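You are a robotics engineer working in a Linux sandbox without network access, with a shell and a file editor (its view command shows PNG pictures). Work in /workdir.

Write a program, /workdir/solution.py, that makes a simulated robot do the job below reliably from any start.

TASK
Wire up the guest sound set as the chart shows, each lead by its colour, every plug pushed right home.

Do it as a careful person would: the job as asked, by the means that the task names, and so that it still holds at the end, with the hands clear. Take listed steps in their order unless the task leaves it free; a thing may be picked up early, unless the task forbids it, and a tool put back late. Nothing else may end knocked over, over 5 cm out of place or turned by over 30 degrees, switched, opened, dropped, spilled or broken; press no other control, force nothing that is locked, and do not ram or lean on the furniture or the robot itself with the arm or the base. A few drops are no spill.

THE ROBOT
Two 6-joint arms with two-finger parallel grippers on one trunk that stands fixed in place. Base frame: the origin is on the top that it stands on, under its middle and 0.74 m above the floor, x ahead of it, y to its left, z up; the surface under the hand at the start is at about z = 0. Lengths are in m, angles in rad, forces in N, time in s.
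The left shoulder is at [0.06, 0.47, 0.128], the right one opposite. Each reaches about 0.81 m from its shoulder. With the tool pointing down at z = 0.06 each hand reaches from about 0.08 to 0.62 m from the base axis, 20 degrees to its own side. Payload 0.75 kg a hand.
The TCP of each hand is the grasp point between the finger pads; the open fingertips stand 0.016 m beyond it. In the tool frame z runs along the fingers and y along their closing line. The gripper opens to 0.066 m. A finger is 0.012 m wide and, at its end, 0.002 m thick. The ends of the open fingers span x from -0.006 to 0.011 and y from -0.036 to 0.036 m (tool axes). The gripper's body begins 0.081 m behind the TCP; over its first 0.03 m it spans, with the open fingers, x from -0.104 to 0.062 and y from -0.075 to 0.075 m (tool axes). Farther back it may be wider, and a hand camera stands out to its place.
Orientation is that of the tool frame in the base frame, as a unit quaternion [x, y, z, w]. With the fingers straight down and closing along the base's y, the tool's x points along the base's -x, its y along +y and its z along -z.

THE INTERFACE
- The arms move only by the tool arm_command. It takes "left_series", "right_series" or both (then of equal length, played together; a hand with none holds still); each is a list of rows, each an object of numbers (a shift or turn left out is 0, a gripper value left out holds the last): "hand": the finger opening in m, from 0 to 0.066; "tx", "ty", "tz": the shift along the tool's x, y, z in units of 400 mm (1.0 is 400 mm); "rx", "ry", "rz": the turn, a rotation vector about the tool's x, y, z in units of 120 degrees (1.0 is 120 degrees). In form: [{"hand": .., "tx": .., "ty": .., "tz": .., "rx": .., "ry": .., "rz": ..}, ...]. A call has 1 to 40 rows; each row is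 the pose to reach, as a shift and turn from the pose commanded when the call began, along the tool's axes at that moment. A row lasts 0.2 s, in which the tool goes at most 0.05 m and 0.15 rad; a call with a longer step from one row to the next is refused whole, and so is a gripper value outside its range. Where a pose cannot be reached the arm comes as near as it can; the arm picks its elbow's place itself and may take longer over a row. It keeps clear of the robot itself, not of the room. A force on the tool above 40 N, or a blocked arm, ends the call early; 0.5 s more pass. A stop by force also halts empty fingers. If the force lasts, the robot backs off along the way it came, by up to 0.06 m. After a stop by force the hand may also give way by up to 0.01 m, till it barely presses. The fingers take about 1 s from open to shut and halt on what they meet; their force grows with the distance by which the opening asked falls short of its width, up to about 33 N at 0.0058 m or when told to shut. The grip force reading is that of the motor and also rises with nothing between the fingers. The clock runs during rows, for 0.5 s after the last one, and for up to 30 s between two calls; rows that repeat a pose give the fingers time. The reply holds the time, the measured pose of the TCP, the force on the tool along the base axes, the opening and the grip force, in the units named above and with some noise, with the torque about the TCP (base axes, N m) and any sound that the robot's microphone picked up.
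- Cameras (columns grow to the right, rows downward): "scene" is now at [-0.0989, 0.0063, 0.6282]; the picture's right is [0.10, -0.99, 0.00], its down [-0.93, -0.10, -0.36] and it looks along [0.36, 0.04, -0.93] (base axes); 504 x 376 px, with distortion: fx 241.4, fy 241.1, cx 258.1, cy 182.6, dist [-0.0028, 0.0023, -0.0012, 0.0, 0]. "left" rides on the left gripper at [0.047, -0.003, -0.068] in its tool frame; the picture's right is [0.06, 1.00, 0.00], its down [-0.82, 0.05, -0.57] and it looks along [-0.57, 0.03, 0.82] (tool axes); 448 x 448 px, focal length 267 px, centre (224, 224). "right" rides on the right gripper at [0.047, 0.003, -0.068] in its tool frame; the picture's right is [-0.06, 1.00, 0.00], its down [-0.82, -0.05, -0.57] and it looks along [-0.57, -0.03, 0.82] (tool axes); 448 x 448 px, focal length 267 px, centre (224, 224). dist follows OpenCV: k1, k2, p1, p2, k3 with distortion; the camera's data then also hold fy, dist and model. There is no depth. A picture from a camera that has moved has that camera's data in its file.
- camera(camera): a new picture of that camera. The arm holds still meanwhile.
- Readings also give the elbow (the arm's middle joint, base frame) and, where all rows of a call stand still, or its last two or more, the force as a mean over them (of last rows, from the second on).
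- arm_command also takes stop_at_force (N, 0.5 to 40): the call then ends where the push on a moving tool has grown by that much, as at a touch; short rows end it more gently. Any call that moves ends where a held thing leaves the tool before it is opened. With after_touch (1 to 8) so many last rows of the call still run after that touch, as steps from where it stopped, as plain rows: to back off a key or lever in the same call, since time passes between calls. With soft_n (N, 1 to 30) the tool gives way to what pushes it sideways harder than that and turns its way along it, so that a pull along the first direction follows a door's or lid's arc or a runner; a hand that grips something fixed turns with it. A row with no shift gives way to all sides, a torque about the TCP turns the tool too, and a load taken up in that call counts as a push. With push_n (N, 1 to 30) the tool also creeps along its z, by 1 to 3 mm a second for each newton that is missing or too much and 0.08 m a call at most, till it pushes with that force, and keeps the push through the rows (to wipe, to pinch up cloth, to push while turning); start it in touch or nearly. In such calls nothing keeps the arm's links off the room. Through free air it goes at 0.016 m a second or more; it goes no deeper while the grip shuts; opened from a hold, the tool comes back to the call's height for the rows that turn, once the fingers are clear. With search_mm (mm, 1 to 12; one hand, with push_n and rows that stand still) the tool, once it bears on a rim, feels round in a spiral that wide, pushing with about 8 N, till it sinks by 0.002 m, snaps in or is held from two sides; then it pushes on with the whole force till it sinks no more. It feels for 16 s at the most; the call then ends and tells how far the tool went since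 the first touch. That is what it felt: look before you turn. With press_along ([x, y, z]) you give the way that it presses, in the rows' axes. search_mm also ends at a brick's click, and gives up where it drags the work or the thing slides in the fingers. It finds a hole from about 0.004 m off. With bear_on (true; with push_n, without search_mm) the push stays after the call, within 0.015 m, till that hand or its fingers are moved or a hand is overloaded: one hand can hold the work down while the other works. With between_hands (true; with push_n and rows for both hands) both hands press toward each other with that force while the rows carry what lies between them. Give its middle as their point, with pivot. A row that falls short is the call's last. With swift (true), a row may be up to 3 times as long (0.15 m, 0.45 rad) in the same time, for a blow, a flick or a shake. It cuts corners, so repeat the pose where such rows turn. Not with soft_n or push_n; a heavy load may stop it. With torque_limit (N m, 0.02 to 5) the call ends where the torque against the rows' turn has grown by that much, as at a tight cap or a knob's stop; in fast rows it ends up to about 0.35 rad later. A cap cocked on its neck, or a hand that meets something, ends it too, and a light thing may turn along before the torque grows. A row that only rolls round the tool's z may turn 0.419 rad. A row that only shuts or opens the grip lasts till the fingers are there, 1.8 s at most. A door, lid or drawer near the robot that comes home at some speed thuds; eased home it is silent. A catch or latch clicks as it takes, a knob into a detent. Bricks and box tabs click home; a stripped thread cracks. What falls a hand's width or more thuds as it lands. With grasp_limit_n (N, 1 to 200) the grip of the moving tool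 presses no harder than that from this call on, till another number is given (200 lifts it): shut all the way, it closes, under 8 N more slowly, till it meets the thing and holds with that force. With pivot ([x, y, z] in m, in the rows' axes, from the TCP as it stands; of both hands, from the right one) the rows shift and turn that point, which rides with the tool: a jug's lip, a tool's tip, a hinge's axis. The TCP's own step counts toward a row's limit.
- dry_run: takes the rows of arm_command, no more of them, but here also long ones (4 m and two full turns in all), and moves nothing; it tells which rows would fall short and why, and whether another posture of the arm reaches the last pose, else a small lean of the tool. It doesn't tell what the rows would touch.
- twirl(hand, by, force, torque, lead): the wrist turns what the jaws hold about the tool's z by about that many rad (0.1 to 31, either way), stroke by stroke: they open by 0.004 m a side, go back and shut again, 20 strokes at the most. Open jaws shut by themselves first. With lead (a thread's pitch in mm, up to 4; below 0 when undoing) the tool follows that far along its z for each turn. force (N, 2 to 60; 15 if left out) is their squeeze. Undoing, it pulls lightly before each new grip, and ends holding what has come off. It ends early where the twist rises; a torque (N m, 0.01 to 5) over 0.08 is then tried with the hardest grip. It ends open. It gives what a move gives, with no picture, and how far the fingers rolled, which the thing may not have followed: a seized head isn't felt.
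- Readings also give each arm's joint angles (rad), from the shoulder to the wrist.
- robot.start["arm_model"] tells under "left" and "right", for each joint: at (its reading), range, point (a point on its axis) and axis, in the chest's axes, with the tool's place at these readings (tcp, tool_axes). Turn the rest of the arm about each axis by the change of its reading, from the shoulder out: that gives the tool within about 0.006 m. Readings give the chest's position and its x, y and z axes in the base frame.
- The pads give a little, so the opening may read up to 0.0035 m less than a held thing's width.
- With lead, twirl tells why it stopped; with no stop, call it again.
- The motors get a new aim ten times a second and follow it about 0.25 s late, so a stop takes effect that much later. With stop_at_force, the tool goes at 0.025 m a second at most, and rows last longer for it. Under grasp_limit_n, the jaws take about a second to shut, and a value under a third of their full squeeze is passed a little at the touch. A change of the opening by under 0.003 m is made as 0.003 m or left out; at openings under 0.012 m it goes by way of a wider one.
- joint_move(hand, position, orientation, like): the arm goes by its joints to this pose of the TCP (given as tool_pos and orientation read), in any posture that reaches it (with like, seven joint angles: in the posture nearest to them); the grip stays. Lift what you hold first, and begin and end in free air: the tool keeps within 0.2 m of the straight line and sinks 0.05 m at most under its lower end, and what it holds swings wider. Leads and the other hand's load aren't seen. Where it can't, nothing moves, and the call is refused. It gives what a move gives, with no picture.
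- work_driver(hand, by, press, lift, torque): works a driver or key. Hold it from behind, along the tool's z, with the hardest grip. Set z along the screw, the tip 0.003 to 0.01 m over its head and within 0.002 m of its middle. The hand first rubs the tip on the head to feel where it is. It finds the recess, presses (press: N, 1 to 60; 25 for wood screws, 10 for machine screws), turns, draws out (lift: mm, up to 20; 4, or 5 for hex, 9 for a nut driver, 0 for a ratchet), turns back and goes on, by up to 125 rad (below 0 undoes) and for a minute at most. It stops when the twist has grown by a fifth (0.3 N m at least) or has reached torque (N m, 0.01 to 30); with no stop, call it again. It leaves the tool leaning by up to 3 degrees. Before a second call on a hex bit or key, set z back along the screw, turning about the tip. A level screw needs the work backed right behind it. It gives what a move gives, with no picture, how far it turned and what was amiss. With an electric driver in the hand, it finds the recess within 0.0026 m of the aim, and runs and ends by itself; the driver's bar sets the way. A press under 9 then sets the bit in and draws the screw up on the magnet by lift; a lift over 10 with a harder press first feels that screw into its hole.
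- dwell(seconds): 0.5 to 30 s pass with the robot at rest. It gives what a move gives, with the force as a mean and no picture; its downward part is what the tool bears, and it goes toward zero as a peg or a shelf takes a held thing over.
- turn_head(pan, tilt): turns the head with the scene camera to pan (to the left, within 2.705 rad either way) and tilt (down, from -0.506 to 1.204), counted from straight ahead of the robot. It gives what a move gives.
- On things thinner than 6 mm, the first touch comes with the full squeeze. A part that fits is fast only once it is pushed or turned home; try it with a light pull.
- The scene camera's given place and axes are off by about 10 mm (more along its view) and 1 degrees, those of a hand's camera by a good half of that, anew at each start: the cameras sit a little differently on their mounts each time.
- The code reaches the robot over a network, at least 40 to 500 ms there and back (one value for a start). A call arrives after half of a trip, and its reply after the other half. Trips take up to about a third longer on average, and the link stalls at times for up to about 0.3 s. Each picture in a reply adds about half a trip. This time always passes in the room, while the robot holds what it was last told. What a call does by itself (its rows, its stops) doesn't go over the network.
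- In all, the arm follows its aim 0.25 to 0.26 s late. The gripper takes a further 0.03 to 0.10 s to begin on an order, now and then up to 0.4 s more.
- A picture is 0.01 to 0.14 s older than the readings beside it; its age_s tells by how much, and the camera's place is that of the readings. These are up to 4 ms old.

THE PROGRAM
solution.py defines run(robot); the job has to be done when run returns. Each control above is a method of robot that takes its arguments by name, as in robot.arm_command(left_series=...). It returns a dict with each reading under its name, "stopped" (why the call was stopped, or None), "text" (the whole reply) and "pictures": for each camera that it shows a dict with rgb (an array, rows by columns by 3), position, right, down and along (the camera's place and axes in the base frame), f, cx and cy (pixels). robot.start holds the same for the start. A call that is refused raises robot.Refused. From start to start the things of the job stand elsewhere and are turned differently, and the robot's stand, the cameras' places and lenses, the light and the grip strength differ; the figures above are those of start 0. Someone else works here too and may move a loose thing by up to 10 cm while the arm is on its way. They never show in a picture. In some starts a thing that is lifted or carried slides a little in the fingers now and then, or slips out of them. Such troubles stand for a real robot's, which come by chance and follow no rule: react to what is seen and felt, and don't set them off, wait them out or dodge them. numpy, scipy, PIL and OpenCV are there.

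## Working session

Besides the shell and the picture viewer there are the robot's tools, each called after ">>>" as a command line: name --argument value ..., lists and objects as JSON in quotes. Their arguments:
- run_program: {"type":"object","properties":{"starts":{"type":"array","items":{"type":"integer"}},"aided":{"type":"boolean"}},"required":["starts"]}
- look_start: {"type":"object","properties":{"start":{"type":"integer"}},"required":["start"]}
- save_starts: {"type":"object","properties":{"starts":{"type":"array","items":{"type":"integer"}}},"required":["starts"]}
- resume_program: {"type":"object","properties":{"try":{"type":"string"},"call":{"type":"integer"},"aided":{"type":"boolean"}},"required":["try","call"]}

Start 0 reads:
time: 0.0
left_tool_pos: [0.3583, 0.3344, 0.2369]
left_orientation: [0.001, 1.0, 0.004, -0.009]
left_contact_force: [-0.1, 0.7, -0.5]
left_moment: [0.04, 0.03, 0.0]
left_finger_gap: 0.066
left_gripper_force: 0.0
left_joint angles: [0.426, -0.093, 0.0, 1.649, 0.0, 1.606, 0.424]
left_elbow: [0.089, 0.457, 0.432]
right_tool_pos: [0.2867, -0.0118, 0.2343]
right_orientation: [-0.004, 1.0, -0.01, -0.005]
right_contact_force: [0.4, -0.9, -0.1]
right_moment: [0.0, 0.01, 0.0]
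right_finger_gap: 0.066
right_gripper_force: 0.1
right_joint angles: [1.11, 0.7, 0.0, 0.478, 0.002, 1.986, 1.101]
right_elbow: [0.1659, -0.256, 0.3189]
chest position: [-0.0002, -0.0001, 0.128]
chest axes: [[1.0, 0.0, 0.0], [0.0, 1.0, 0.0], [0.0, 0.0, 1.0]]
head pan, tilt: [0.105, 1.199]
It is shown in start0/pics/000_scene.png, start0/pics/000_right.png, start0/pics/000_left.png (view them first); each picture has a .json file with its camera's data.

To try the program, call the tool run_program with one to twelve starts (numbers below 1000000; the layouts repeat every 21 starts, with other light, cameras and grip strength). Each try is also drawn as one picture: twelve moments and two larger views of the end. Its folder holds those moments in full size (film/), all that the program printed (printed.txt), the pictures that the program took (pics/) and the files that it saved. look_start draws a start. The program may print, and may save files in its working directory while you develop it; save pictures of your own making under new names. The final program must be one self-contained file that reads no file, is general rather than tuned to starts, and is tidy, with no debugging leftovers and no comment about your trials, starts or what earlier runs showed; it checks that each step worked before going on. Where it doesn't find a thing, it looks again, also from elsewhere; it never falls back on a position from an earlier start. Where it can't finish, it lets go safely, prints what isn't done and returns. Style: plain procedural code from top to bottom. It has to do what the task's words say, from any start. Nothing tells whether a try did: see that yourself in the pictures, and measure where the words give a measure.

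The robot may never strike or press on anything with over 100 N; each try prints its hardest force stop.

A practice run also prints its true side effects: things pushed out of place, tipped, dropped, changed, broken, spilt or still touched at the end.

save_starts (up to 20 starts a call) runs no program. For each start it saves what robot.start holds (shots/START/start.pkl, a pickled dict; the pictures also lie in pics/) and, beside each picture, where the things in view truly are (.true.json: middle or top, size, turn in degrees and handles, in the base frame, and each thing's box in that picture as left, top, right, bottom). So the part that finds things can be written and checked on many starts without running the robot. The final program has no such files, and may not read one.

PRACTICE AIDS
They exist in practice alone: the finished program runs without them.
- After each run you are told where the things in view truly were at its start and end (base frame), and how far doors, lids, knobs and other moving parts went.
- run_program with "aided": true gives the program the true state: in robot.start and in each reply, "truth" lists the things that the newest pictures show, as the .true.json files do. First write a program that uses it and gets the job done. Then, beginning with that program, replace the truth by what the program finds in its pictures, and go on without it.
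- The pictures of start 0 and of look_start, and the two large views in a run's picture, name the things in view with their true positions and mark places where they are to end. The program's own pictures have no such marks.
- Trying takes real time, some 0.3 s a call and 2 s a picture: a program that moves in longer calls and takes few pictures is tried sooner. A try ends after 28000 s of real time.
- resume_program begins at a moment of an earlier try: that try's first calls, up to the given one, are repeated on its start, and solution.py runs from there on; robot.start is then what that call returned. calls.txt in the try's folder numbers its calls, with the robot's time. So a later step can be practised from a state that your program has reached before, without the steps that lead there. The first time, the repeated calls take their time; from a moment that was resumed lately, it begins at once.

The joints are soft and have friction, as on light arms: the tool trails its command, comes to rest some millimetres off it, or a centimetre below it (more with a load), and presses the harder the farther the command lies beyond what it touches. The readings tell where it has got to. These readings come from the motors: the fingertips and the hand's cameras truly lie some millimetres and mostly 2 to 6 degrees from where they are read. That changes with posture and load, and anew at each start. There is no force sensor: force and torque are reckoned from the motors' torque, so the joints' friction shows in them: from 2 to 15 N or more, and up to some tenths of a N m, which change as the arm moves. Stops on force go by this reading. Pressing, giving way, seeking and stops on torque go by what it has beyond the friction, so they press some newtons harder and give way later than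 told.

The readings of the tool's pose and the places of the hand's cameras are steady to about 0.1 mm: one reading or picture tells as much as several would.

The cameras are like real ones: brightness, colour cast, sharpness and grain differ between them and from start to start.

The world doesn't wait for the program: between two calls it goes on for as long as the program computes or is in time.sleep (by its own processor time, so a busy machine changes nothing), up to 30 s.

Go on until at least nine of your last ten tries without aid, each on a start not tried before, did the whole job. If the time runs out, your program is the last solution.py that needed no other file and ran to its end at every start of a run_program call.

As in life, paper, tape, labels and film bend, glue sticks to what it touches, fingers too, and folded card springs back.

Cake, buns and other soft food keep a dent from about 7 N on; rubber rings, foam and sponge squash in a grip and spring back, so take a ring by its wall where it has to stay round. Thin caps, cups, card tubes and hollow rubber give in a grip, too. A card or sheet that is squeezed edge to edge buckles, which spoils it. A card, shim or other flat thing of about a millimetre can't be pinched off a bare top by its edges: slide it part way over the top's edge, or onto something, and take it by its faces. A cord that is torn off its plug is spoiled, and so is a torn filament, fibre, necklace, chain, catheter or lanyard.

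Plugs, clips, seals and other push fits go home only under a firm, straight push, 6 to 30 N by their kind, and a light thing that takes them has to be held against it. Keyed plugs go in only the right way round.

```bash
cd /workdir; ls -laR . | head -50; cat start0/pics/*.json; nproc; free -g; python3 -c "import numpy, scipy, cv2, PIL; print(numpy.__version__, scipy.__version__, cv2.__version__, PIL.__version__)"; python3 --version
```

```text
.:
total 16
drwxr-xr-x  4 agent agent 4096 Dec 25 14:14 .
drwxr-xr-x 22 root  root  4096 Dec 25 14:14 ..
drwxr-xr-x  2 agent agent 4096 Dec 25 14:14 pics
drwxr-xr-x  3 agent agent 4096 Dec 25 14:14 start0

./pics:
total 8
drwxr-xr-x 2 agent agent 4096 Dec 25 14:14 .
drwxr-xr-x 4 agent agent 4096 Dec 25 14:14 ..

./start0:
total 12
drwxr-xr-x 3 agent agent 4096 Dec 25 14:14 .
drwxr-xr-x 4 agent agent 4096 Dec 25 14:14 ..
drwxr-xr-x 2 agent agent 4096 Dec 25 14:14 pics

./start0/pics:
total 824
drwxr-xr-x 2 agent agent   4096 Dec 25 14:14 .
drwxr-xr-x 3 agent agent   4096 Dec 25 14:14 ..
-rw-r--r-- 1 agent agent    197 Jan  1  1970 000_left.json
-rw-r--r-- 1 agent agent 219299 Jan  1  1970 000_left.png
-rw-r--r-- 1 agent agent    199 Jan  1  1970 000_right.json
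-rw-r--r-- 1 agent agent 307938 Jan  1  1970 000_right.png
-rw-r--r-- 1 agent agent    275 Jan  1  1970 000_scene.json
-rw-r--r-- 1 agent agent 288143 Jan  1  1970 000_scene.png
{"position": [0.3125, 0.3315, 0.3059], "right": [-0.0569, 0.9983, 0.0103], "down": [0.8268, 0.0413, 0.561], "along": [0.5596, 0.0405, -0.8278], "f": 267.2, "cx": 224.0, "cy": 224.0, "age_s": 0.099}{"position": [0.2406, -0.0084, 0.3029], "right": [0.051, 0.9985, -0.0198], "down": [0.8232, -0.0308, 0.567], "along": [0.5656, -0.0452, -0.8235], "f": 267.2, "cx": 224.0, "cy": 224.0, "age_s": 0.114}{"position": [-0.0989, 0.0063, 0.6282], "right": [0.1038, -0.9946, 0.0], "down": [-0.9268, -0.0967, -0.3629], "along": [0.3609, 0.0377, -0.9318], "f": 241.4, "cx": 258.1, "cy": 182.6, "fy": 241.1, "dist": [-0.0028, 0.0023, -0.0012, 0.0, 0], "model": "radial", "age_s": 0.127}2
               total        used        free      shared  buff/cache   available
Mem:               3           0           3           0           0           3
Swap:              0           0           0
2.3.5 1.16.1 4.12.0 12.3.0
Python 3.13.15
```

View /workdir/start0/pics/000_scene.png

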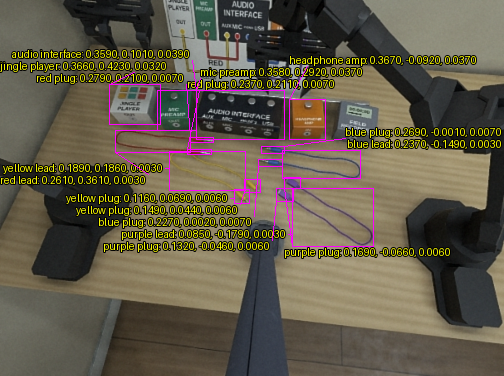

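View /workdir/start0/pics/000_right.png

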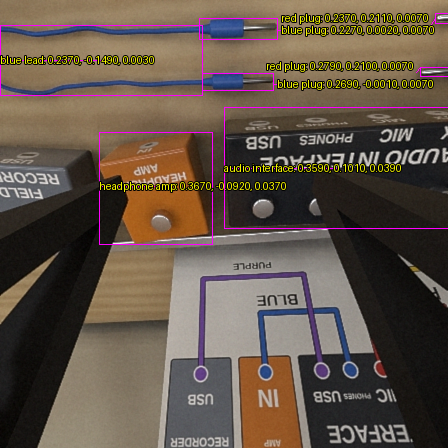

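View /workdir/start0/pics/000_left.png

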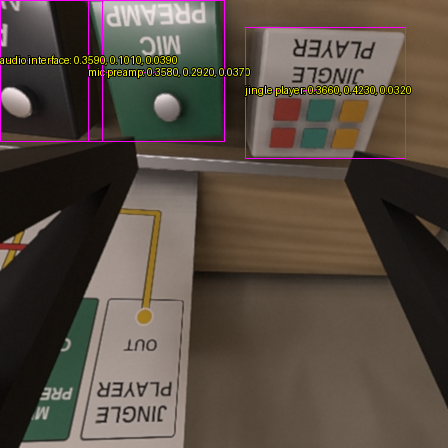

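>>> save_starts --starts '[0,1,2,3,4,5,6,7,8,9,10,11,12,13,14,15,16,17,18,19]'

```text
shots/0: start.pkl, pics/000_scene.true.json, pics/000_right.true.json, pics/000_left.true.json
shots/1: start.pkl, pics/000_scene.true.json, pics/000_right.true.json, pics/000_left.true.json
shots/2: start.pkl, pics/000_scene.true.json, pics/000_right.true.json, pics/000_left.true.json
shots/3: start.pkl, pics/000_scene.true.json, pics/000_right.true.json, pics/000_left.true.json
shots/4: start.pkl, pics/000_scene.true.json, pics/000_right.true.json, pics/000_left.true.json
shots/5: start.pkl, pics/000_scene.true.json, pics/000_right.true.json, pics/000_left.true.json
shots/6: start.pkl, pics/000_scene.true.json, pics/000_right.true.json, pics/000_left.true.json
shots/7: start.pkl, pics/000_scene.true.json, pics/000_right.true.json, pics/000_left.true.json
shots/8: start.pkl, pics/000_scene.true.json, pics/000_right.true.json, pics/000_left.true.json
shots/9: start.pkl, pics/000_scene.true.json, pics/000_right.true.json, pics/000_left.true.json
shots/10: start.pkl, pics/000_scene.true.json, pics/000_right.true.json, pics/000_left.true.json
shots/11: start.pkl, pics/000_scene.true.json, pics/000_right.true.json, pics/000_left.true.json
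shots/12: start.pkl, pics/000_scene.true.json, pics/000_right.true.json, pics/000_left.true.json
shots/13: start.pkl, pics/000_scene.true.json, pics/000_right.true.json, pics/000_left.true.json
shots/14: start.pkl, pics/000_scene.true.json, pics/000_right.true.json, pics/000_left.true.json
shots/15: start.pkl, pics/000_scene.true.json, pics/000_right.true.json, pics/000_left.true.json
shots/16: start.pkl, pics/000_scene.true.json, pics/000_right.true.json, pics/000_left.true.json
shots/17: start.pkl, pics/000_scene.true.json, pics/000_right.true.json, pics/000_left.true.json
shots/18: start.pkl, pics/000_scene.true.json, pics/000_right.true.json, pics/000_left.true.json
shots/19: start.pkl, pics/000_scene.true.json, pics/000_right.true.json, pics/000_left.true.json
```

>>> look_start --start 1

```text
time: 0.0
left_tool_pos: [0.3079, 0.1736, 0.2364]
left_orientation: [0.003, 1.0, 0.009, -0.006]
left_contact_force: [-0.7, -0.6, -0.3]
left_moment: [0.0, -0.02, -0.02]
left_finger_gap: 0.0659
left_gripper_force: 0.1
left_joint angles: [0.874, 0.106, 0.0, 1.41, 0.0, 1.646, 0.867]
left_elbow: [0.118, 0.4, 0.4201]
right_tool_pos: [0.3177, -0.1524, 0.2366]
right_orientation: [-0.004, 1.0, -0.008, -0.006]
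right_contact_force: [0.3, -0.3, 0.0]
right_moment: [-0.01, -0.02, 0.04]
right_finger_gap: 0.0659
right_gripper_force: 0.1
right_joint angles: [0.888, 0.185, 0.0, 1.306, 0.0, 1.672, 0.881]
right_elbow: [0.132, -0.3821, 0.4119]
chest position: [-0.0001, -0.0001, 0.128]
chest axes: [[1.0, 0.0, 0.0], [0.0, 1.0, 0.0], [0.0, 0.0, 1.0]]
head pan, tilt: [-0.042, 1.037]
pictures: runs/002_start1/pics/000_scene.png, runs/002_start1/pics/000_right.png, runs/002_start1/pics/000_left.png
```

```bash
cd /workdir; ls shots/0 shots/0/pics; cat shots/0/pics/000_scene.true.json; python3 -c "
import pickle
d=pickle.load(open('shots/0/start.pkl','rb'))
for k,v in d.items():
    if k!='pictures': print(k, v)
print({k:{a:(b if a!='rgb' else b.shape) for a,b in v.items()} for k,v in d['pictures'].items()})
"
```

```text
shots/0:
pics
start.pkl

shots/0/pics:
000_left.json
000_left.png
000_left.true.json
000_right.json
000_right.png
000_right.true.json
000_scene.json
000_scene.png
000_scene.true.json
{"time_s": 0.0, "things": [{"name": "yellow lead", "centre": [0.189, 0.186, 0.003], "corners": [[0.131, 0.089, 0.006], [0.164, 0.065, 0.006], [0.235, 0.277, 0.002], [0.206, 0.288, 0.002]], "top_z": 0.006, "box": [169, 151, 245, 190]}, {"name": "yellow plug", "centre": [0.116, 0.069, 0.006], "size": [0.012, 0.012, 0.054], "yaw": 144.0, "tilt": 90, "foot_top_z": [0.0, 0.012], "box": [234, 189, 249, 203]}, {"name": "yellow plug", "centre": [0.149, 0.044, 0.006], "size": [0.012, 0.012, 0.054], "yaw": 144.0, "tilt": 90, "foot_top_z": [0.0, 0.012], "box": [244, 179, 260, 192]}, {"name": "red lead", "centre": [0.261, 0.361, 0.003], "corners": [[0.238, 0.244, 0.007], [0.28, 0.243, 0.007], [0.283, 0.46, 0.002], [0.248, 0.462, 0.002]], "top_z": 0.007, "box": [115, 130, 190, 152]}, {"name": "red plug", "centre":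 [0.237, 0.211, 0.007], "size": [0.014, 0.014, 0.07], "yaw": 179.0, "tilt": 90, "foot_top_z": [0.0, 0.014], "box": [187, 149, 211, 154]}, {"name": "red plug", "centre": [0.279, 0.21, 0.007], "size": [0.014, 0.014, 0.07], "yaw": 179.0, "tilt": 90, "foot_top_z": [0.0, 0.014], "box": [190, 137, 213, 142]}, {"name": "blue lead", "centre": [0.237, -0.149, 0.003], "corners": [[0.211, -0.248, 0.002], [0.248, -0.247, 0.002], [0.267, -0.034, 0.007], [0.225, -0.031, 0.007]], "top_z": 0.007, "box": [282, 150, 360, 178]}, {"name": "blue plug", "centre": [0.227, 0.002, 0.007], "size": [0.014, 0.014, 0.07], "yaw": -4.0, "tilt": 90, "foot_top_z": [0.0, 0.014], "box": [258, 159, 282, 166]}, {"name": "blue plug", "centre": [0.269, -0.001, 0.007], "size": [0.014, 0.014, 0.07], "yaw": -4.0, "tilt": 90, "foot_top_z": [0.0, 0.014], "box": [261, 146, 284, 153]}, {"name": "purple lead", "centre": [0.085, -0.179, 0.003], "corners": [[0.021, -0.252, 0.002], [0.051, -0.276, 0.002], [0.159, -0.086, 0.006], [0.122, -0.066, 0.006]], "top_z": 0.006, "box": [292, 188, 373, 246]}, {"name": "purple plug", "centre": [0.132, -0.046, 0.006], "size": [0.018, 0.011, 0.049], "yaw": -28.0, "tilt": 90, "foot_top_z": [0.0, 0.011], "box": [276, 188, 293, 201]}, {"name": "purple plug", "centre": [0.169, -0.066, 0.006], "size": [0.018, 0.011, 0.049], "yaw": -28.0, "tilt": 90, "foot_top_z": [0.0, 0.011], "box": [284, 177, 300, 188]}, {"name": "mic preamp", "centre": [0.358, 0.292, 0.037], "size": [0.09, 0.1, 0.074], "yaw": -83.0, "tilt": 0, "foot_top_z": [0.0, 0.074], "box": [157, 90, 196, 130]}, {"name": "jingle player", "centre": [0.366, 0.423, 0.032], "size": [0.11, 0.1, 0.063], "yaw": -87.0, "tilt": 0, "foot_top_z": [0.0, 0.063], "box": [109, 84, 160, 124]}, {"name": "headphone amp", "centre": [0.367, -0.092, 0.037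], "size": [0.09, 0.1, 0.074], "yaw": -85.0, "tilt": 0, "foot_top_z": [0.0, 0.074], "box": [289, 99, 325, 139]}, {"name": "audio interface", "centre": [0.359, 0.101, 0.039], "size": [0.24, 0.1, 0.078], "yaw": -92.0, "tilt": 0, "foot_top_z": [0.0, 0.078], "box": [196, 90, 284, 139]}]}stopped None
text time: 0.0
left_tool_pos: [0.3583, 0.3344, 0.2369]
left_orientation: [0.001, 1.0, 0.004, -0.009]
left_contact_force: [-0.1, 0.7, -0.5]
left_moment: [0.04, 0.03, 0.0]
left_finger_gap: 0.066
left_gripper_force: 0.0
left_joint angles: [0.426, -0.093, 0.0, 1.649, 0.0, 1.606, 0.424]
left_elbow: [0.089, 0.457, 0.432]
right_tool_pos: [0.2867, -0.0118, 0.2343]
right_orientation: [-0.004, 1.0, -0.01, -0.005]
right_contact_force: [0.4, -0.9, -0.1]
right_moment: [0.0, 0.01, 0.0]
right_finger_gap: 0.066
right_gripper_force: 0.1
right_joint angles: [1.11, 0.7, 0.0, 0.478, 0.002, 1.986, 1.101]
right_elbow: [0.1659, -0.256, 0.3189]
chest position: [-0.0002, -0.0001, 0.128]
chest axes: [[1.0, 0.0, 0.0], [0.0, 1.0, 0.0], [0.0, 0.0, 1.0]]
head pan, tilt: [0.105, 1.199]
time 0.0
left_tool_pos [0.3583, 0.3344, 0.2369]
left_orientation [0.001, 1.0, 0.004, -0.009]
left_contact_force [-0.1, 0.7, -0.5]
left_moment [0.04, 0.03, 0.0]
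left_finger_gap 0.066
left_gripper_force 0.0
left_joint angles [0.426, -0.093, 0.0, 1.649, 0.0, 1.606, 0.424]
left_elbow [0.089, 0.457, 0.432]
right_tool_pos [0.2867, -0.0118, 0.2343]
right_orientation [-0.004, 1.0, -0.01, -0.005]
right_contact_force [0.4, -0.9, -0.1]
right_moment [0.0, 0.01, 0.0]
right_finger_gap 0.066
right_gripper_force 0.1
right_joint angles [1.11, 0.7, 0.0, 0.478, 0.002, 1.986, 1.101]
right_elbow [0.1659, -0.256, 0.3189]
chest position [-0.0002, -0.0001, 0.128]
chest axes [[1.0, 0.0, 0.0], [0.0, 1.0, 0.0], [0.0, 0.0, 1.0]]
head pan, tilt [0.105, 1.199]
arm_model {'left': {'at': [0.42656, -0.0925, 0.0, 1.64881, -0.00017, 1.60553, 0.42324], 'range': [[-3.05433, 3.05433], [-1.81514, 1.22173], [0.0, 0.0], [0.03491, 3.10669], [-3.05433, 3.05433], [-1.8326, 2.19911], [-3.05433, 3.05433]], 'point': [[0.06, 0.47, -0.048], [0.06, 0.47, 0.0], [0.06, 0.47, 0.0], [0.0887, 0.4569, 0.3043], [0.2708, 0.3742, 0.3072], [0.3618, 0.3328, 0.3086], [0.3599, 0.3337, 0.2039]], 'axis': [[0.0, 0.0, -1.0], [0.4138, 0.9104, 0.0], [0.0, 0.0, 0.0], [0.4138, 0.9104, 0.0], [-0.9103, 0.4137, -0.0146], [0.4138, 0.9104, 0.0001], [0.0183, -0.0084, 0.9998]], 'slides': [False, False, False, False, False, False, False], 'tcp': [0.3582, 0.3345, 0.1089], 'tool_axes': [[-0.9998, 0.0024, 0.0175], [0.0026, 1.0, 0.0084], [-0.0175, 0.0084, -0.9998]]}, 'right': {'at': [1.11055, 0.69953, 0.0, 0.47874, 0.0014, 1.98653, 1.10113], 'range': [[-3.05433, 3.05433], [-1.81514, 1.22173], [0.0, 0.0], [0.03491, 3.10669], [-3.05433, 3.05433], [-1.8326, 2.19911], [-3.05433, 3.05433]], 'point': [[0.06, -0.47, -0.048], [0.06, -0.47, 0.0], [0.06, -0.47, 0.0], [0.166, -0.2561, 0.1912], [0.2481, -0.0906, 0.2678], [0.2891, -0.0078, 0.306], [0.2879, -0.0099, 0.2013]], 'axis': [[0.0, 0.0, 1.0], [-0.896, 0.4441, 0.0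], [0.0, 0.0, 0.0], [-0.896, 0.4441, 0.0], [0.4103, 0.8278, 0.3825], [-0.8962, 0.4437, 0.0012], [-0.0114, -0.0202, -0.9997]], 'slides': [False, False, False, False, False, False, False], 'tcp': [0.2869, -0.0118, 0.1063], 'tool_axes': [[-0.9999, -0.0091, 0.0108], [-0.0093, 0.9998, -0.0201], [-0.0106, -0.0202, -0.9997]]}}
{'scene': {'position': array([-0.0989,  0.0063,  0.6282]), 'right': array([ 0.1038, -0.9946,  0.    ]), 'down': array([-0.9268, -0.0967, -0.3629]), 'along': array([ 0.3609,  0.0377, -0.9318]), 'f': 241.4, 'cx': 258.1, 'cy': 182.6, 'fy': 241.1, 'dist': array([-0.0028,  0.0023, -0.0012,  0.    ,  0.    ]), 'model': 'radial', 'age_s': 0.127, 'rgb': (376, 504, 3)}, 'right': {'position': array([ 0.2406, -0.0084,  0.3029]), 'right': array([ 0.051 ,  0.9985, -0.0198]), 'down': array([ 0.8232, -0.0308,  0.567 ]), 'along': array([ 0.5656, -0.0452, -0.8235]), 'f': 267.2, 'cx': 224.0, 'cy': 224.0, 'age_s': 0.114, 'rgb': (448, 448, 3)}, 'left': {'position': array([0.3125, 0.3315, 0.3059]), 'right': array([-0.0569,  0.9983,  0.0103]), 'down': array([0.8268, 0.0413, 0.561 ]), 'along': array([ 0.5596,  0.0405, -0.8278]), 'f': 267.2, 'cx': 224.0, 'cy': 224.0, 'age_s': 0.099, 'rgb': (448, 448, 3)}}
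```

```bash
cd /workdir; mkdir -p view; python3 -c "
import cv2, numpy as np
for g in range(0,20,4):
    ims=[cv2.resize(cv2.imread(f'shots/{i}/pics/000_scene.png'),None,fx=1.8,fy=1.8,interpolation=cv2.INTER_CUBIC) for i in range(g,g+4)]
    cv2.imwrite(f'view/sc{g}.png',np.vstack([np.hstack(ims[:2]),np.hstack(ims[2:])]))
"
```

```text
(no output)
```

View /workdir/view/sc0.png

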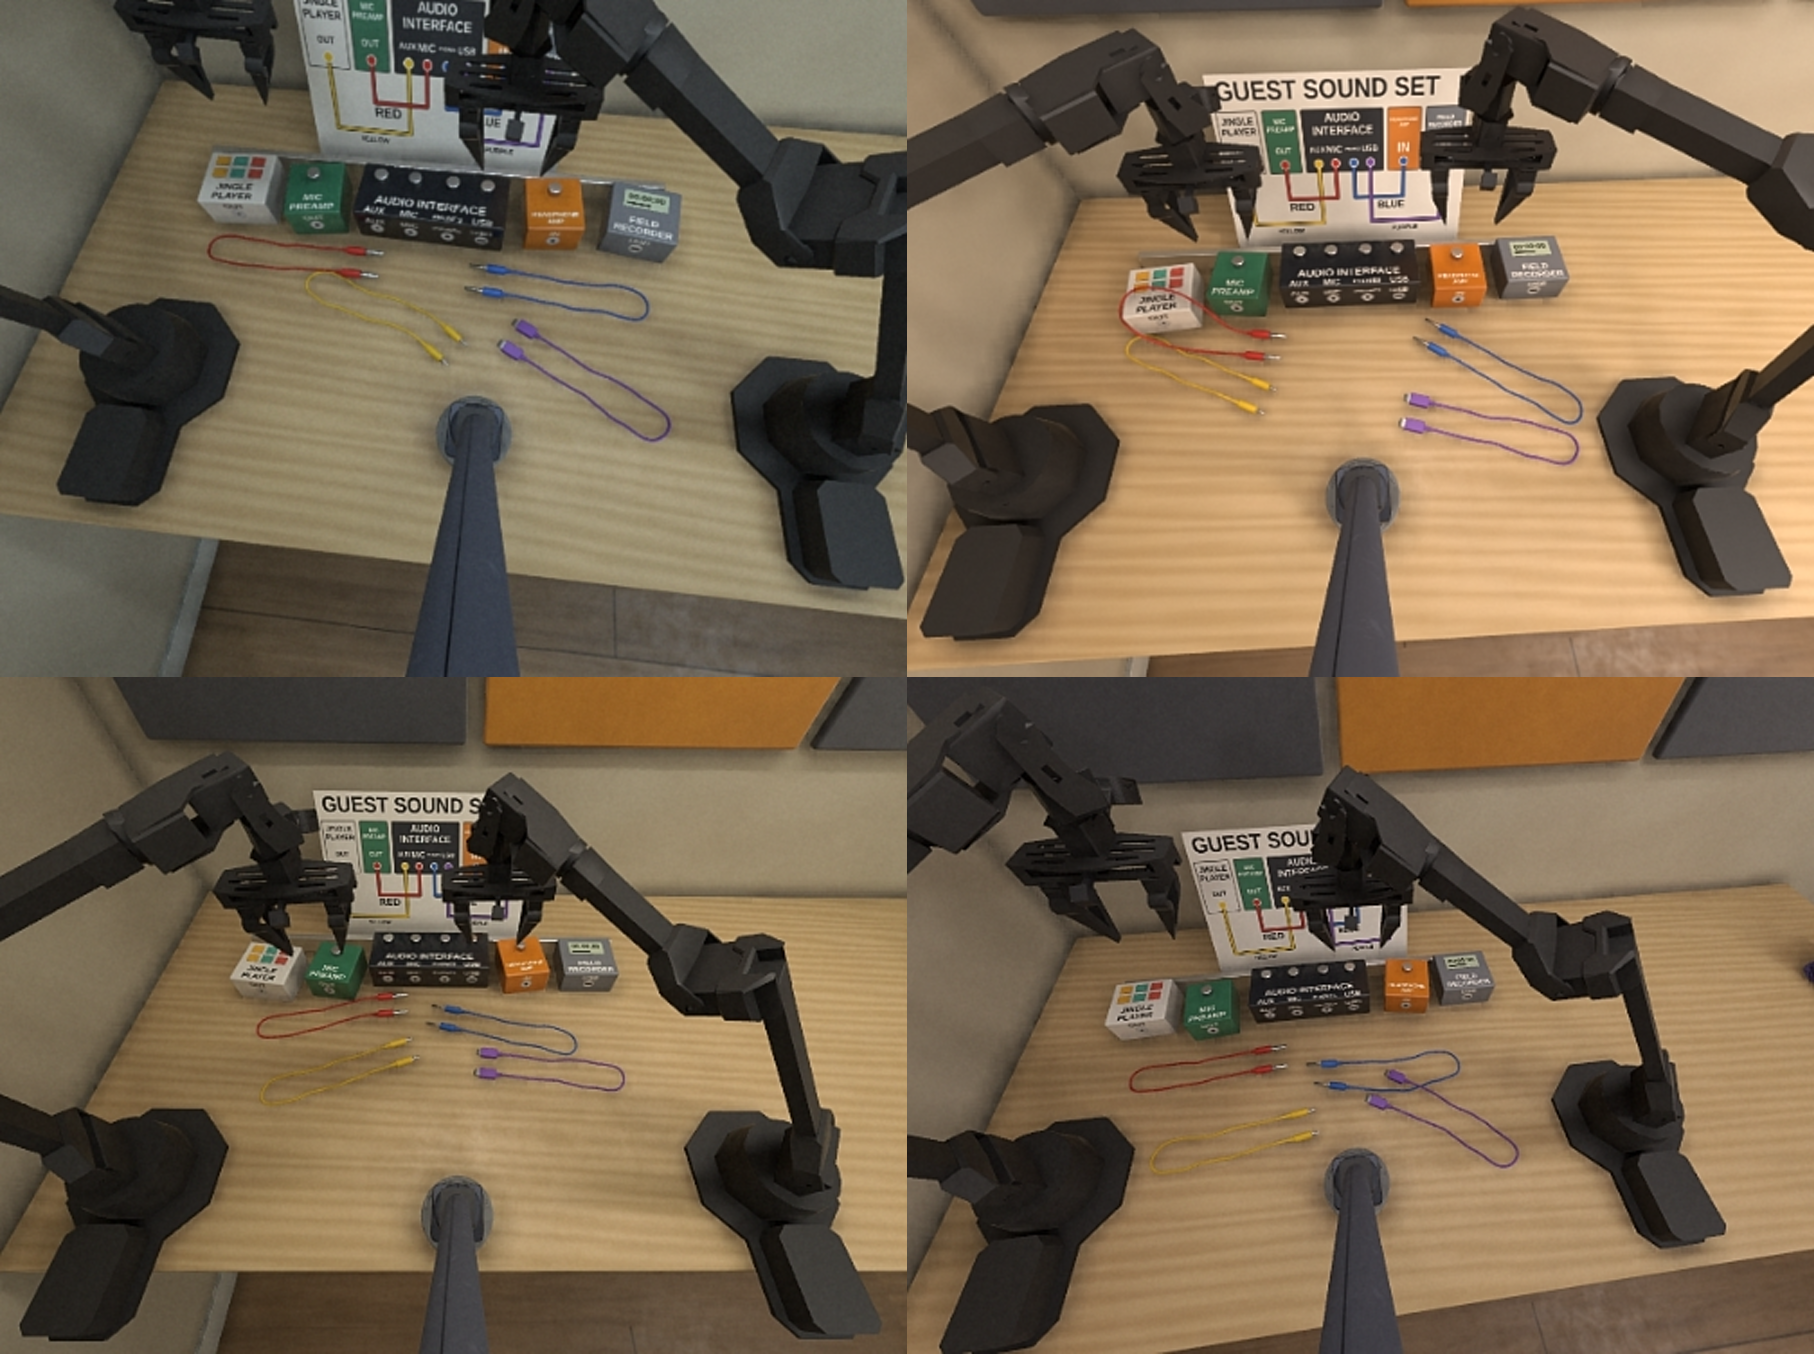

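```bash
cd /workdir; python3 -c "
import cv2, numpy as np, json
ims=[]
for i in range(4,20):
    im=cv2.imread(f'shots/{i}/pics/000_scene.png')
    t=json.load(open(f'shots/{i}/pics/000_scene.true.json'))['things']
    b=np.array([x['box'] for x in t]); cx=(b[:,0].min()+b[:,2].max())//2; y1=b[:,3].max()+8
    x0=int(np.clip(cx-150,0,504-300)); y0=int(np.clip(y1-220,0,376-220))
    c=cv2.resize(im[y0:y0+220,x0:x0+300],None,fx=1.6,fy=1.6,interpolation=cv2.INTER_CUBIC)
    cv2.putText(c,str(i),(5,25),0,0.9,(255,255,255),2)
    ims.append(c)
cv2.imwrite('view/all.png',np.vstack([np.hstack(ims[k:k+4]) for k in range(0,16,4)]))
for i in range(20):
    t=json.load(open(f'shots/{i}/pics/000_scene.true.json'))['things']
    print(i,' | '.join(f\"{x['name'][:5]} {x['centre'][0]:.3f},{x['centre'][1]:.3f},{x['centre'][2]:.3f} y{x['yaw']:.0f}\" for x in t if 'yaw' in x and 'plug' not in x['name']))
for i in range(20):
    t=json.load(open(f'shots/{i}/pics/000_scene.true.json'))['things']
    print(i,' | '.join(f\"{x['name'][:1]} {x['centre'][0]:.3f},{x['centre'][1]:.3f},{x['centre'][2]:.3f} y{x['yaw']:.0f}\" for x in t if 'yaw' in x and 'plug' in x['name']))
s=set()
for i in range(20):
    t=json.load(open(f'shots/{i}/pics/000_scene.true.json'))['things']
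    for x in t:
        if 'size' in x: s.add((x['name'],tuple(x['size'])))
print(sorted(s))
"
```

```text
0 mic p 0.358,0.292,0.037 y-83 | jingl 0.366,0.423,0.032 y-87 | headp 0.367,-0.092,0.037 y-85 | audio 0.359,0.101,0.039 y-92
1 headp 0.368,-0.179,0.037 y-91 | mic p 0.368,0.203,0.037 y-95 | jingl 0.343,0.333,0.032 y-84 | field 0.380,-0.315,0.031 y-90
2 headp 0.469,-0.127,0.037 y-81 | audio 0.480,0.060,0.039 y-90 | mic p 0.448,0.250,0.037 y-99 | field 0.471,-0.261,0.031 y-90
3 audio 0.380,0.060,0.039 y-90 | headp 0.372,-0.141,0.037 y-99 | mic p 0.356,0.259,0.037 y-85 | wirin 0.543,0.049,0.139 y-89
4 headp 0.340,-0.186,0.037 y-99 | audio 0.380,0.010,0.039 y-90 | wirin 0.536,-0.045,0.139 y-91 | mic p 0.370,0.199,0.037 y-90
5 headp 0.425,-0.184,0.037 y-93 | mic p 0.430,0.205,0.037 y-90 | audio 0.401,0.015,0.039 y-80 | field 0.409,-0.317,0.031 y-93
6 headp 0.341,-0.078,0.037 y-88 | audio 0.380,0.110,0.039 y-90 | mic p 0.355,0.309,0.037 y-81 | jingl 0.380,0.435,0.032 y-90
7 mic p 0.464,0.209,0.037 y-84 | headp 0.467,-0.173,0.037 y-90 | audio 0.480,0.010,0.039 y-90 | field 0.458,-0.311,0.031 y-106
8 mic p 0.403,0.198,0.037 y-85 | headp 0.423,-0.184,0.037 y-87 | field 0.382,-0.315,0.031 y-95 | audio 0.424,0.003,0.039 y-92
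9 mic p 0.386,0.250,0.037 y-97 | jingl 0.400,0.393,0.032 y-67 | headp 0.428,-0.134,0.037 y-92 | audio 0.418,0.060,0.039 y-90
10 mic p 0.380,0.205,0.037 y-90 | headp 0.356,-0.185,0.037 y-92 | audio 0.348,0.017,0.039 y-87 | wirin 0.538,-0.003,0.139 y-90
11 mic p 0.358,0.196,0.037 y-88 | headp 0.373,-0.182,0.037 y-86 | audio 0.346,0.008,0.039 y-96 | wirin 0.537,0.036,0.139 y-88
12 mic p 0.322,0.210,0.037 y-88 | headp 0.359,-0.178,0.037 y-99 | audio 0.379,0.014,0.039 y-90 | field 0.346,-0.313,0.031 y-108
13 mic p 0.368,0.188,0.037 y-90 | audio 0.379,0.006,0.039 y-89 | headp 0.363,-0.184,0.037 y-98 | jingl 0.354,0.314,0.032 y-90
14 mic p 0.333,0.211,0.037 y-79 | audio 0.354,0.015,0.039 y-85 | headp 0.344,-0.188,0.037 y-83 | wirin 0.542,0.006,0.139 y-89
15 mic p 0.363,0.205,0.037 y-91 | headp 0.346,-0.190,0.037 y-92 | audio 0.361,0.018,0.039 y-86 | jingl 0.326,0.331,0.032 y-97
16 headp 0.370,-0.180,0.037 y-86 | mic p 0.380,0.205,0.037 y-90 | audio 0.343,0.010,0.039 y-86 | field 0.338,-0.325,0.031 y-98
17 headp 0.375,-0.186,0.037 y-92 | mic p 0.368,0.206,0.037 y-94 | audio 0.352,0.011,0.039 y-85 | field 0.351,-0.315,0.031 y-89
18 headp 0.347,-0.182,0.037 y-97 | mic p 0.369,0.197,0.037 y-100 | audio 0.339,0.008,0.039 y-89 | wirin 0.547,0.000,0.139 y-89
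19 mic p 0.358,0.210,0.037 y-97 | headp 0.376,-0.173,0.037 y-89 | audio 0.355,0.018,0.039 y-84 | wirin 0.542,0.010,0.139 y-90
0 y 0.116,0.069,0.006 y144 | y 0.149,0.044,0.006 y144 | r 0.237,0.211,0.007 y179 | r 0.279,0.210,0.007 y179 | b 0.227,0.002,0.007 y-4 | b 0.269,-0.001,0.007 y-4 | p 0.132,-0.046,0.006 y-28 | p 0.169,-0.066,0.006 y-28
1 y 0.145,0.176,0.006 y155 | y 0.183,0.158,0.006 y155 | r 0.233,0.164,0.007 y171 | r 0.275,0.158,0.007 y171 | b 0.238,-0.124,0.007 y-35 | b 0.273,-0.148,0.007 y-35 | p 0.103,-0.083,0.006 y-16 | p 0.143,-0.094,0.006 y-16
2 y 0.256,0.098,0.006 y-159 | y 0.295,0.113,0.006 y-159 | r 0.361,0.135,0.007 y-173 | r 0.403,0.140,0.007 y-173 | b 0.331,0.032,0.007 y-13 | b 0.372,0.022,0.007 y-12 | p 0.232,-0.052,0.006 y-6 | p 0.273,-0.057,0.006 y-6
3 y 0.088,0.083,0.006 y-173 | y 0.130,0.089,0.006 y-173 | r 0.223,0.147,0.007 y-176 | r 0.265,0.150,0.007 y-176 | b 0.175,0.030,0.007 y-13 | b 0.220,0.043,0.007 y-4 | p 0.133,-0.051,0.006 y-28 | p 0.178,-0.092,0.006 y-31
4 y 0.097,0.048,0.006 y-172 | y 0.139,0.054,0.006 y-172 | r 0.219,0.106,0.007 y-172 | r 0.260,0.112,0.007 y-172 | b 0.254,-0.060,0.007 y-5 | b 0.297,-0.064,0.007 y-5 | p 0.131,-0.049,0.006 y26 | p 0.169,-0.030,0.006 y26
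5 y 0.226,0.042,0.006 y177 | y 0.268,0.043,0.006 y177 | r 0.265,0.141,0.007 y176 | r 0.306,0.139,0.007 y177 | b 0.254,-0.049,0.007 y16 | b 0.294,-0.036,0.007 y17 | p 0.149,-0.049,0.006 y8 | p 0.191,-0.044,0.006 y8
6 y 0.199,0.064,0.006 y154 | y 0.236,0.046,0.006 y154 | r 0.253,0.182,0.007 y178 | r 0.295,0.181,0.007 y178 | b 0.217,-0.035,0.007 y-2 | b 0.259,-0.037,0.007 y-2 | p 0.108,0.018,0.006 y6 | p 0.150,0.022,0.006 y6
7 y 0.189,0.052,0.006 y-153 | y 0.226,0.071,0.006 y-152 | r 0.325,0.126,0.007 y-180 | r 0.367,0.126,0.007 y-180 | b 0.352,-0.047,0.007 y-22 | b 0.391,-0.063,0.007 y-22 | p 0.232,-0.115,0.006 y-25 | p 0.270,-0.133,0.006 y-25
8 y 0.175,0.058,0.006 y-174 | y 0.216,0.063,0.006 y-174 | r 0.263,0.137,0.007 y170 | r 0.304,0.130,0.007 y171 | b 0.271,-0.117,0.007 y22 | b 0.310,-0.101,0.007 y22 | p 0.152,-0.042,0.006 y-4 | p 0.193,-0.045,0.006 y-4
9 y 0.177,0.191,0.006 y178 | y 0.219,0.190,0.006 y175 | r 0.275,0.088,0.007 y-163 | r 0.314,0.101,0.007 y-157 | b 0.291,-0.059,0.007 y-8 | b 0.333,-0.065,0.007 y-8 | p 0.139,-0.003,0.006 y-15 | p 0.179,-0.014,0.006 y-14
10 y 0.078,0.049,0.006 y168 | y 0.119,0.040,0.006 y168 | r 0.223,0.098,0.007 y-175 | r 0.265,0.101,0.007 y-175 | b 0.209,-0.080,0.007 y4 | b 0.251,-0.077,0.007 y4 | p 0.128,-0.034,0.006 y-16 | p 0.168,-0.046,0.006 y-16
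11 y 0.100,0.060,0.006 y-173 | y 0.141,0.065,0.006 y-173 | r 0.214,0.074,0.007 y171 | r 0.255,0.067,0.007 y171 | b 0.200,-0.038,0.007 y11 | b 0.242,-0.030,0.007 y11 | p 0.110,-0.122,0.006 y27 | p 0.147,-0.103,0.006 y27
12 y 0.134,0.106,0.006 y-170 | y 0.175,0.113,0.006 y-170 | r 0.248,0.038,0.007 y-166 | r 0.288,0.048,0.007 y-165 | b 0.230,-0.148,0.007 y-13 | b 0.272,-0.157,0.007 y-13 | p 0.096,-0.057,0.006 y-4 | p 0.138,-0.061,0.006 y-4
13 y 0.093,0.123,0.006 y168 | y 0.134,0.104,0.006 y174 | r 0.225,0.067,0.007 y-160 | r 0.264,0.082,0.007 y-155 | b 0.252,-0.078,0.007 y10 | b 0.294,-0.070,0.007 y10 | p 0.098,-0.046,0.006 y21 | p 0.137,-0.031,0.006 y21
14 y 0.140,0.083,0.006 y-179 | y 0.182,0.084,0.006 y-179 | r 0.220,0.107,0.007 y175 | r 0.261,0.103,0.007 y175 | b 0.214,-0.041,0.007 y-15 | b 0.253,-0.054,0.007 y-21 | p 0.078,0.003,0.006 y11 | p 0.120,0.010,0.006 y7
15 y 0.102,0.100,0.006 y178 | y 0.143,0.098,0.006 y178 | r 0.216,0.156,0.007 y-176 | r 0.257,0.159,0.007 y-176 | b 0.198,-0.050,0.007 y-14 | b 0.239,-0.060,0.007 y-14 | p 0.128,-0.128,0.006 y-30 | p 0.165,-0.149,0.006 y-30
16 y 0.127,0.099,0.006 y-170 | y 0.168,0.106,0.006 y-170 | r 0.214,0.082,0.007 y-177 | r 0.256,0.084,0.007 y-177 | b 0.167,-0.042,0.007 y7 | b 0.210,-0.051,0.007 y5 | p 0.237,-0.177,0.006 y-8 | p 0.278,-0.175,0.006 y0
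17 y 0.112,0.060,0.006 y-158 | y 0.151,0.075,0.006 y-158 | r 0.215,0.158,0.007 y169 | r 0.256,0.150,0.007 y169 | b 0.212,-0.074,0.007 y16 | b 0.253,-0.062,0.007 y16 | p 0.100,-0.097,0.006 y22 | p 0.139,-0.081,0.006 y22
18 y 0.115,0.142,0.006 y150 | y 0.152,0.122,0.006 y150 | r 0.208,0.071,0.007 y163 | r 0.249,0.060,0.007 y169 | b 0.203,-0.022,0.007 y-11 | b 0.244,-0.032,0.007 y-11 | p 0.103,-0.070,0.006 y21 | p 0.142,-0.056,0.006 y24
19 y 0.102,0.095,0.006 y150 | y 0.138,0.075,0.006 y152 | r 0.232,0.115,0.007 y175 | r 0.270,0.107,0.007 y-180 | b 0.210,-0.066,0.007 y-7 | b 0.252,-0.072,0.007 y-7 | p 0.095,-0.044,0.006 y10 | p 0.136,-0.037,0.006 y10
[('audio interface', (0.24, 0.1, 0.078)), ('blue plug', (0.014, 0.014, 0.07)), ('field recorder', (0.11, 0.1, 0.061)), ('headphone amp', (0.09, 0.1, 0.074)), ('jingle player', (0.11, 0.1, 0.063)), ('mic preamp', (0.09, 0.1, 0.074)), ('purple plug', (0.018, 0.011, 0.049)), ('red plug', (0.014, 0.014, 0.07)), ('wiring chart', (0.42, 0.17, 0.277)), ('yellow plug', (0.012, 0.012, 0.054))]
```

View /workdir/view/all.png

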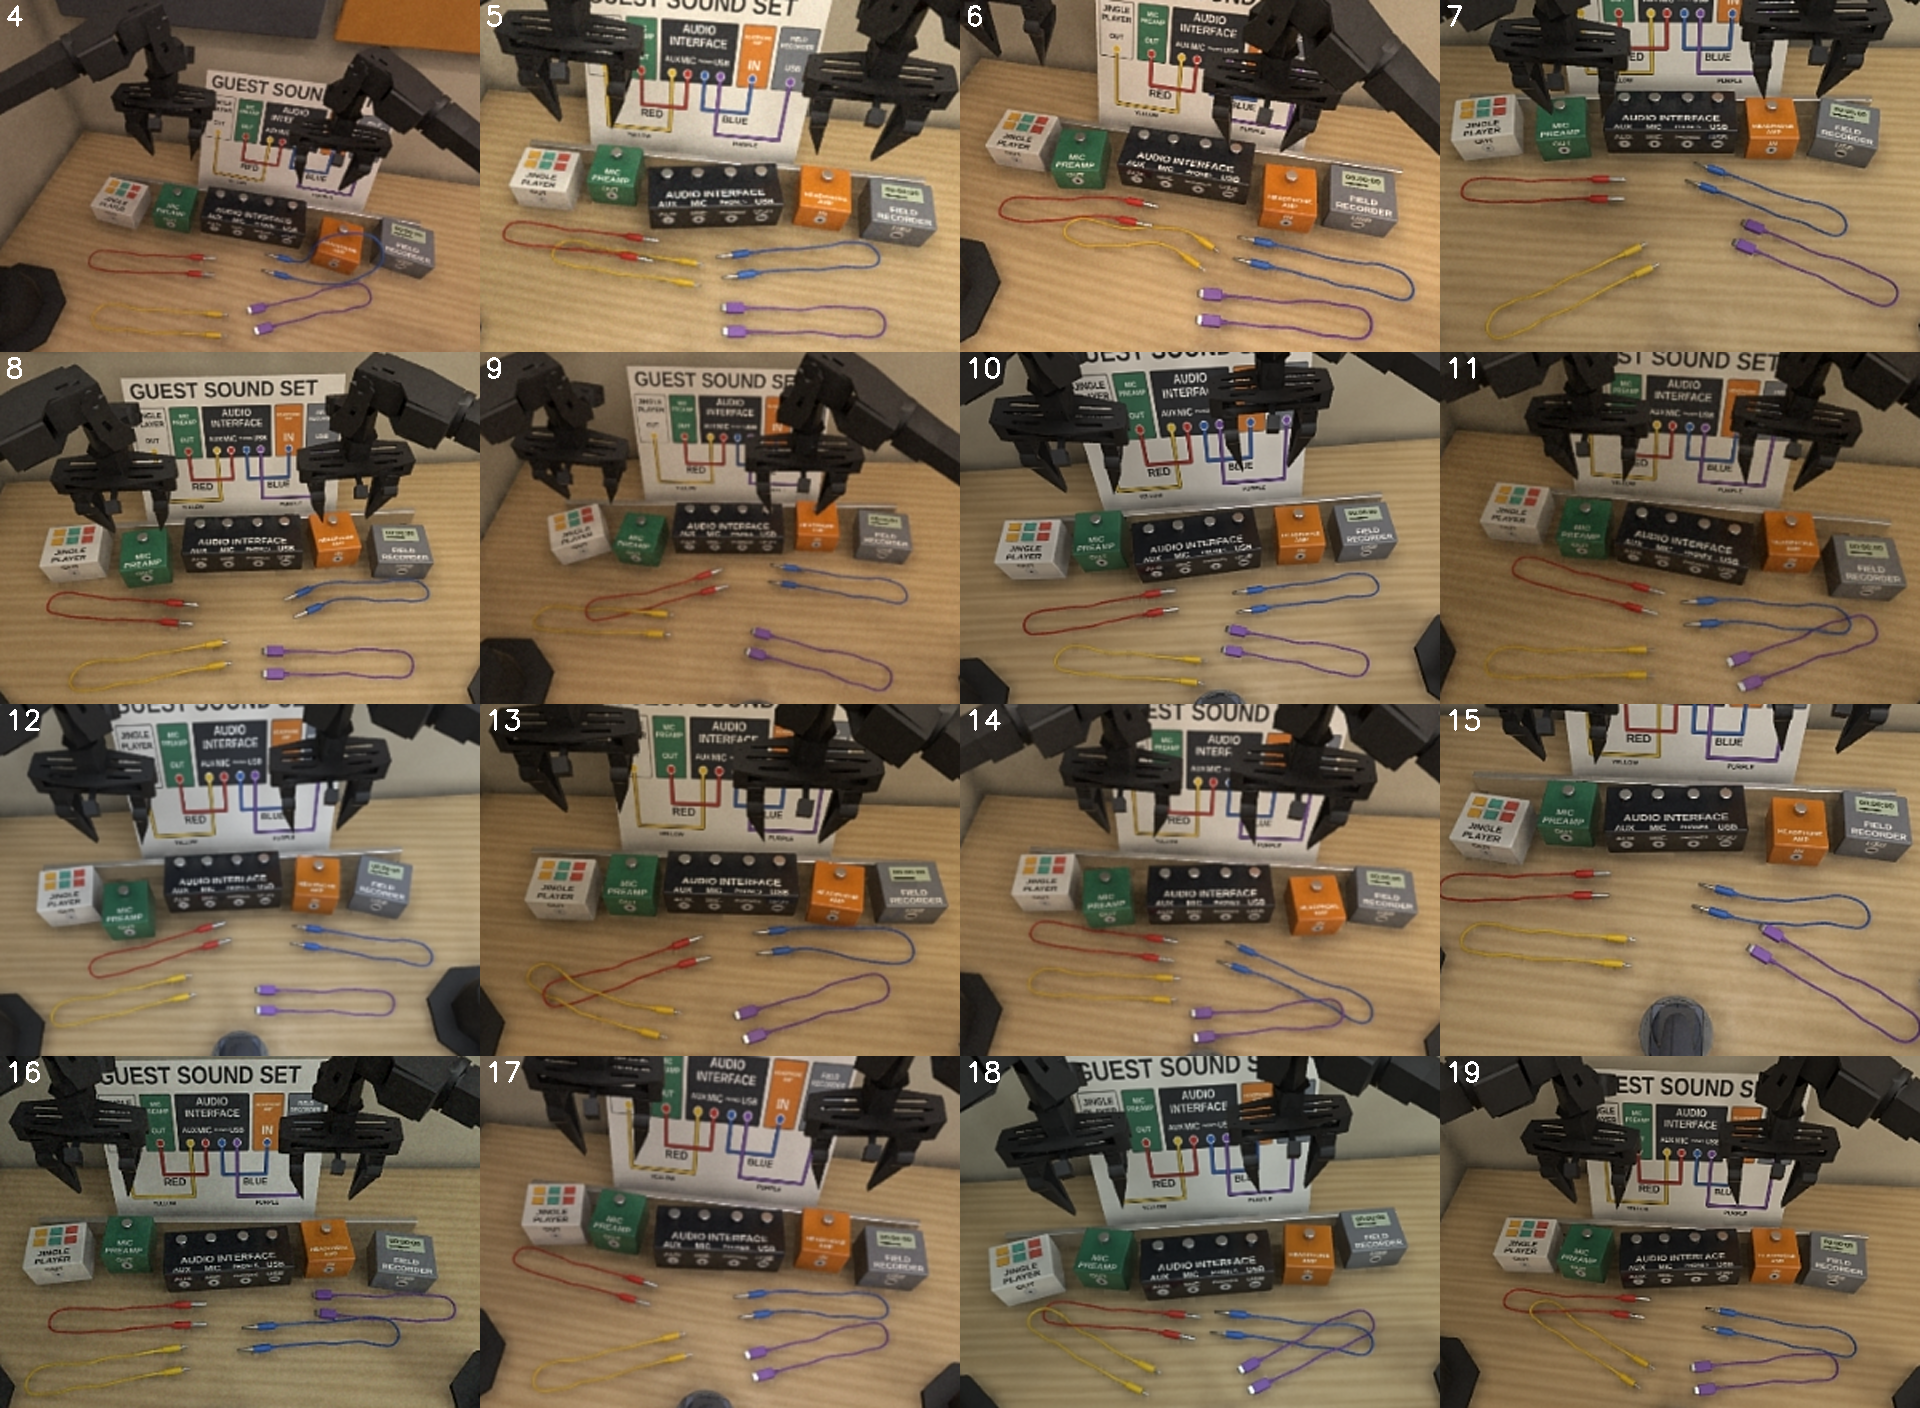

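```bash
cd /workdir; mkdir -p dev; cat > dev/x_common.py <<'EOF'
import numpy as np, pickle, time
from scipy.spatial.transform import Rotation as Rot
np.set_printoptions(precision=4, suppress=True, linewidth=200)
LOG=[]
class S: pass
def upd(r):
    S.r=r
    LOG.append({k:v for k,v in r.items()})
    return r
def pose(h):
    return np.array(S.r[h+'_tool_pos']), Rot.from_quat(S.r[h+'_orientation']).as_matrix()
def frame(head, tilt):
    d=np.array([np.cos(head),np.sin(head),0]); z=np.array([0,0,-1.])*np.cos(tilt)+d*np.sin(tilt)
    y=np.array([-d[1],d[0],0]); return np.column_stack([np.cross(y,z),y,z])
def rows(h,p,R,grip=None,step=0.04,turn=0.13,hold=0):
    p0,R0=pose(h)
    t=R0.T@(p-p0); w=Rot.from_matrix(R0.T@R).as_rotvec()
    n=int(max(1,np.ceil(np.linalg.norm(t)/step),np.ceil(np.linalg.norm(w)/turn)))
    out=[]
    for k in list(range(1,n+1))+[n]*hold:
        a=t*k/n/0.4; b=w*k/n/np.radians(120)
        d=dict(tx=a[0],ty=a[1],tz=a[2],rx=b[0],ry=b[1],rz=b[2])
        if grip is not None: d['hand']=grip
        out.append({k:float(v) for k,v in d.items()})
    return out
def go(h,p,R,grip=None,it=2,**kw):
    for i in range(it):
        r=upd(S.robot.arm_command(**{h+'_series':rows(h,np.array(p),R,grip,hold=1)},**kw))
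        q,Q=pose(h)
        print(h,'t',r['time'],'err mm',(q-p)*1000,'deg',np.degrees(Rot.from_matrix(Q@R.T).as_rotvec()),'F',r[h+'_contact_force'],'gap',r[h+'_finger_gap'],r['stopped'], list(r['pictures']))
def cam(c):
    return upd(S.robot.camera(camera=c))
def truth(name):
    return [t for t in S.r['truth'] if t['name']==name] if isinstance(S.r['truth'],list) else None
EOF
cat > dev/x1.py <<'EOF'
def run(robot):
    S.robot=robot; upd(robot.start)
    print(robot.start['truth'])
    T=np.radians(25)
    go('left',[0.25,0.29,0.12],frame(0,T)); r=cam('left'); print(r['text'])
    go('left',[0.25,0.29,0.04],frame(0,T)); cam('left')
    go('left',[0.26,0.29,0.04],frame(0,T),grip=0.014); cam('left')
    go('left',[0.26,0.42,0.04],frame(0,T),grip=0.066); cam('left')
    go('right',[0.25,0.02,0.12],frame(0,T)); cam('right')
    go('right',[0.27,0.02,0.04],frame(0,T)); cam('right')
    go('right',[0.27,-0.22,0.04],frame(0,T)); cam('right')
    go('right',[0.2,-0.1,0.10],frame(np.radians(62),T)); cam('right')
    go('right',[0.169,-0.066,0.04],frame(np.radians(62),T)); cam('right')
    go('left',[0.26,0.3,0.12],frame(0,T));
    go('left',[0.237,0.22,0.05],frame(np.radians(-90),T)); cam('left')
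    go('left',[0.14,0.08,0.05],frame(np.radians(-120),T),it=1); cam('left')
    cam('scene')
    print(S.r['text'])
    pickle.dump(LOG,open('log.pkl','wb'))
EOF
cat dev/x_common.py dev/x1.py > solution.py
```

```text
(no output)
```

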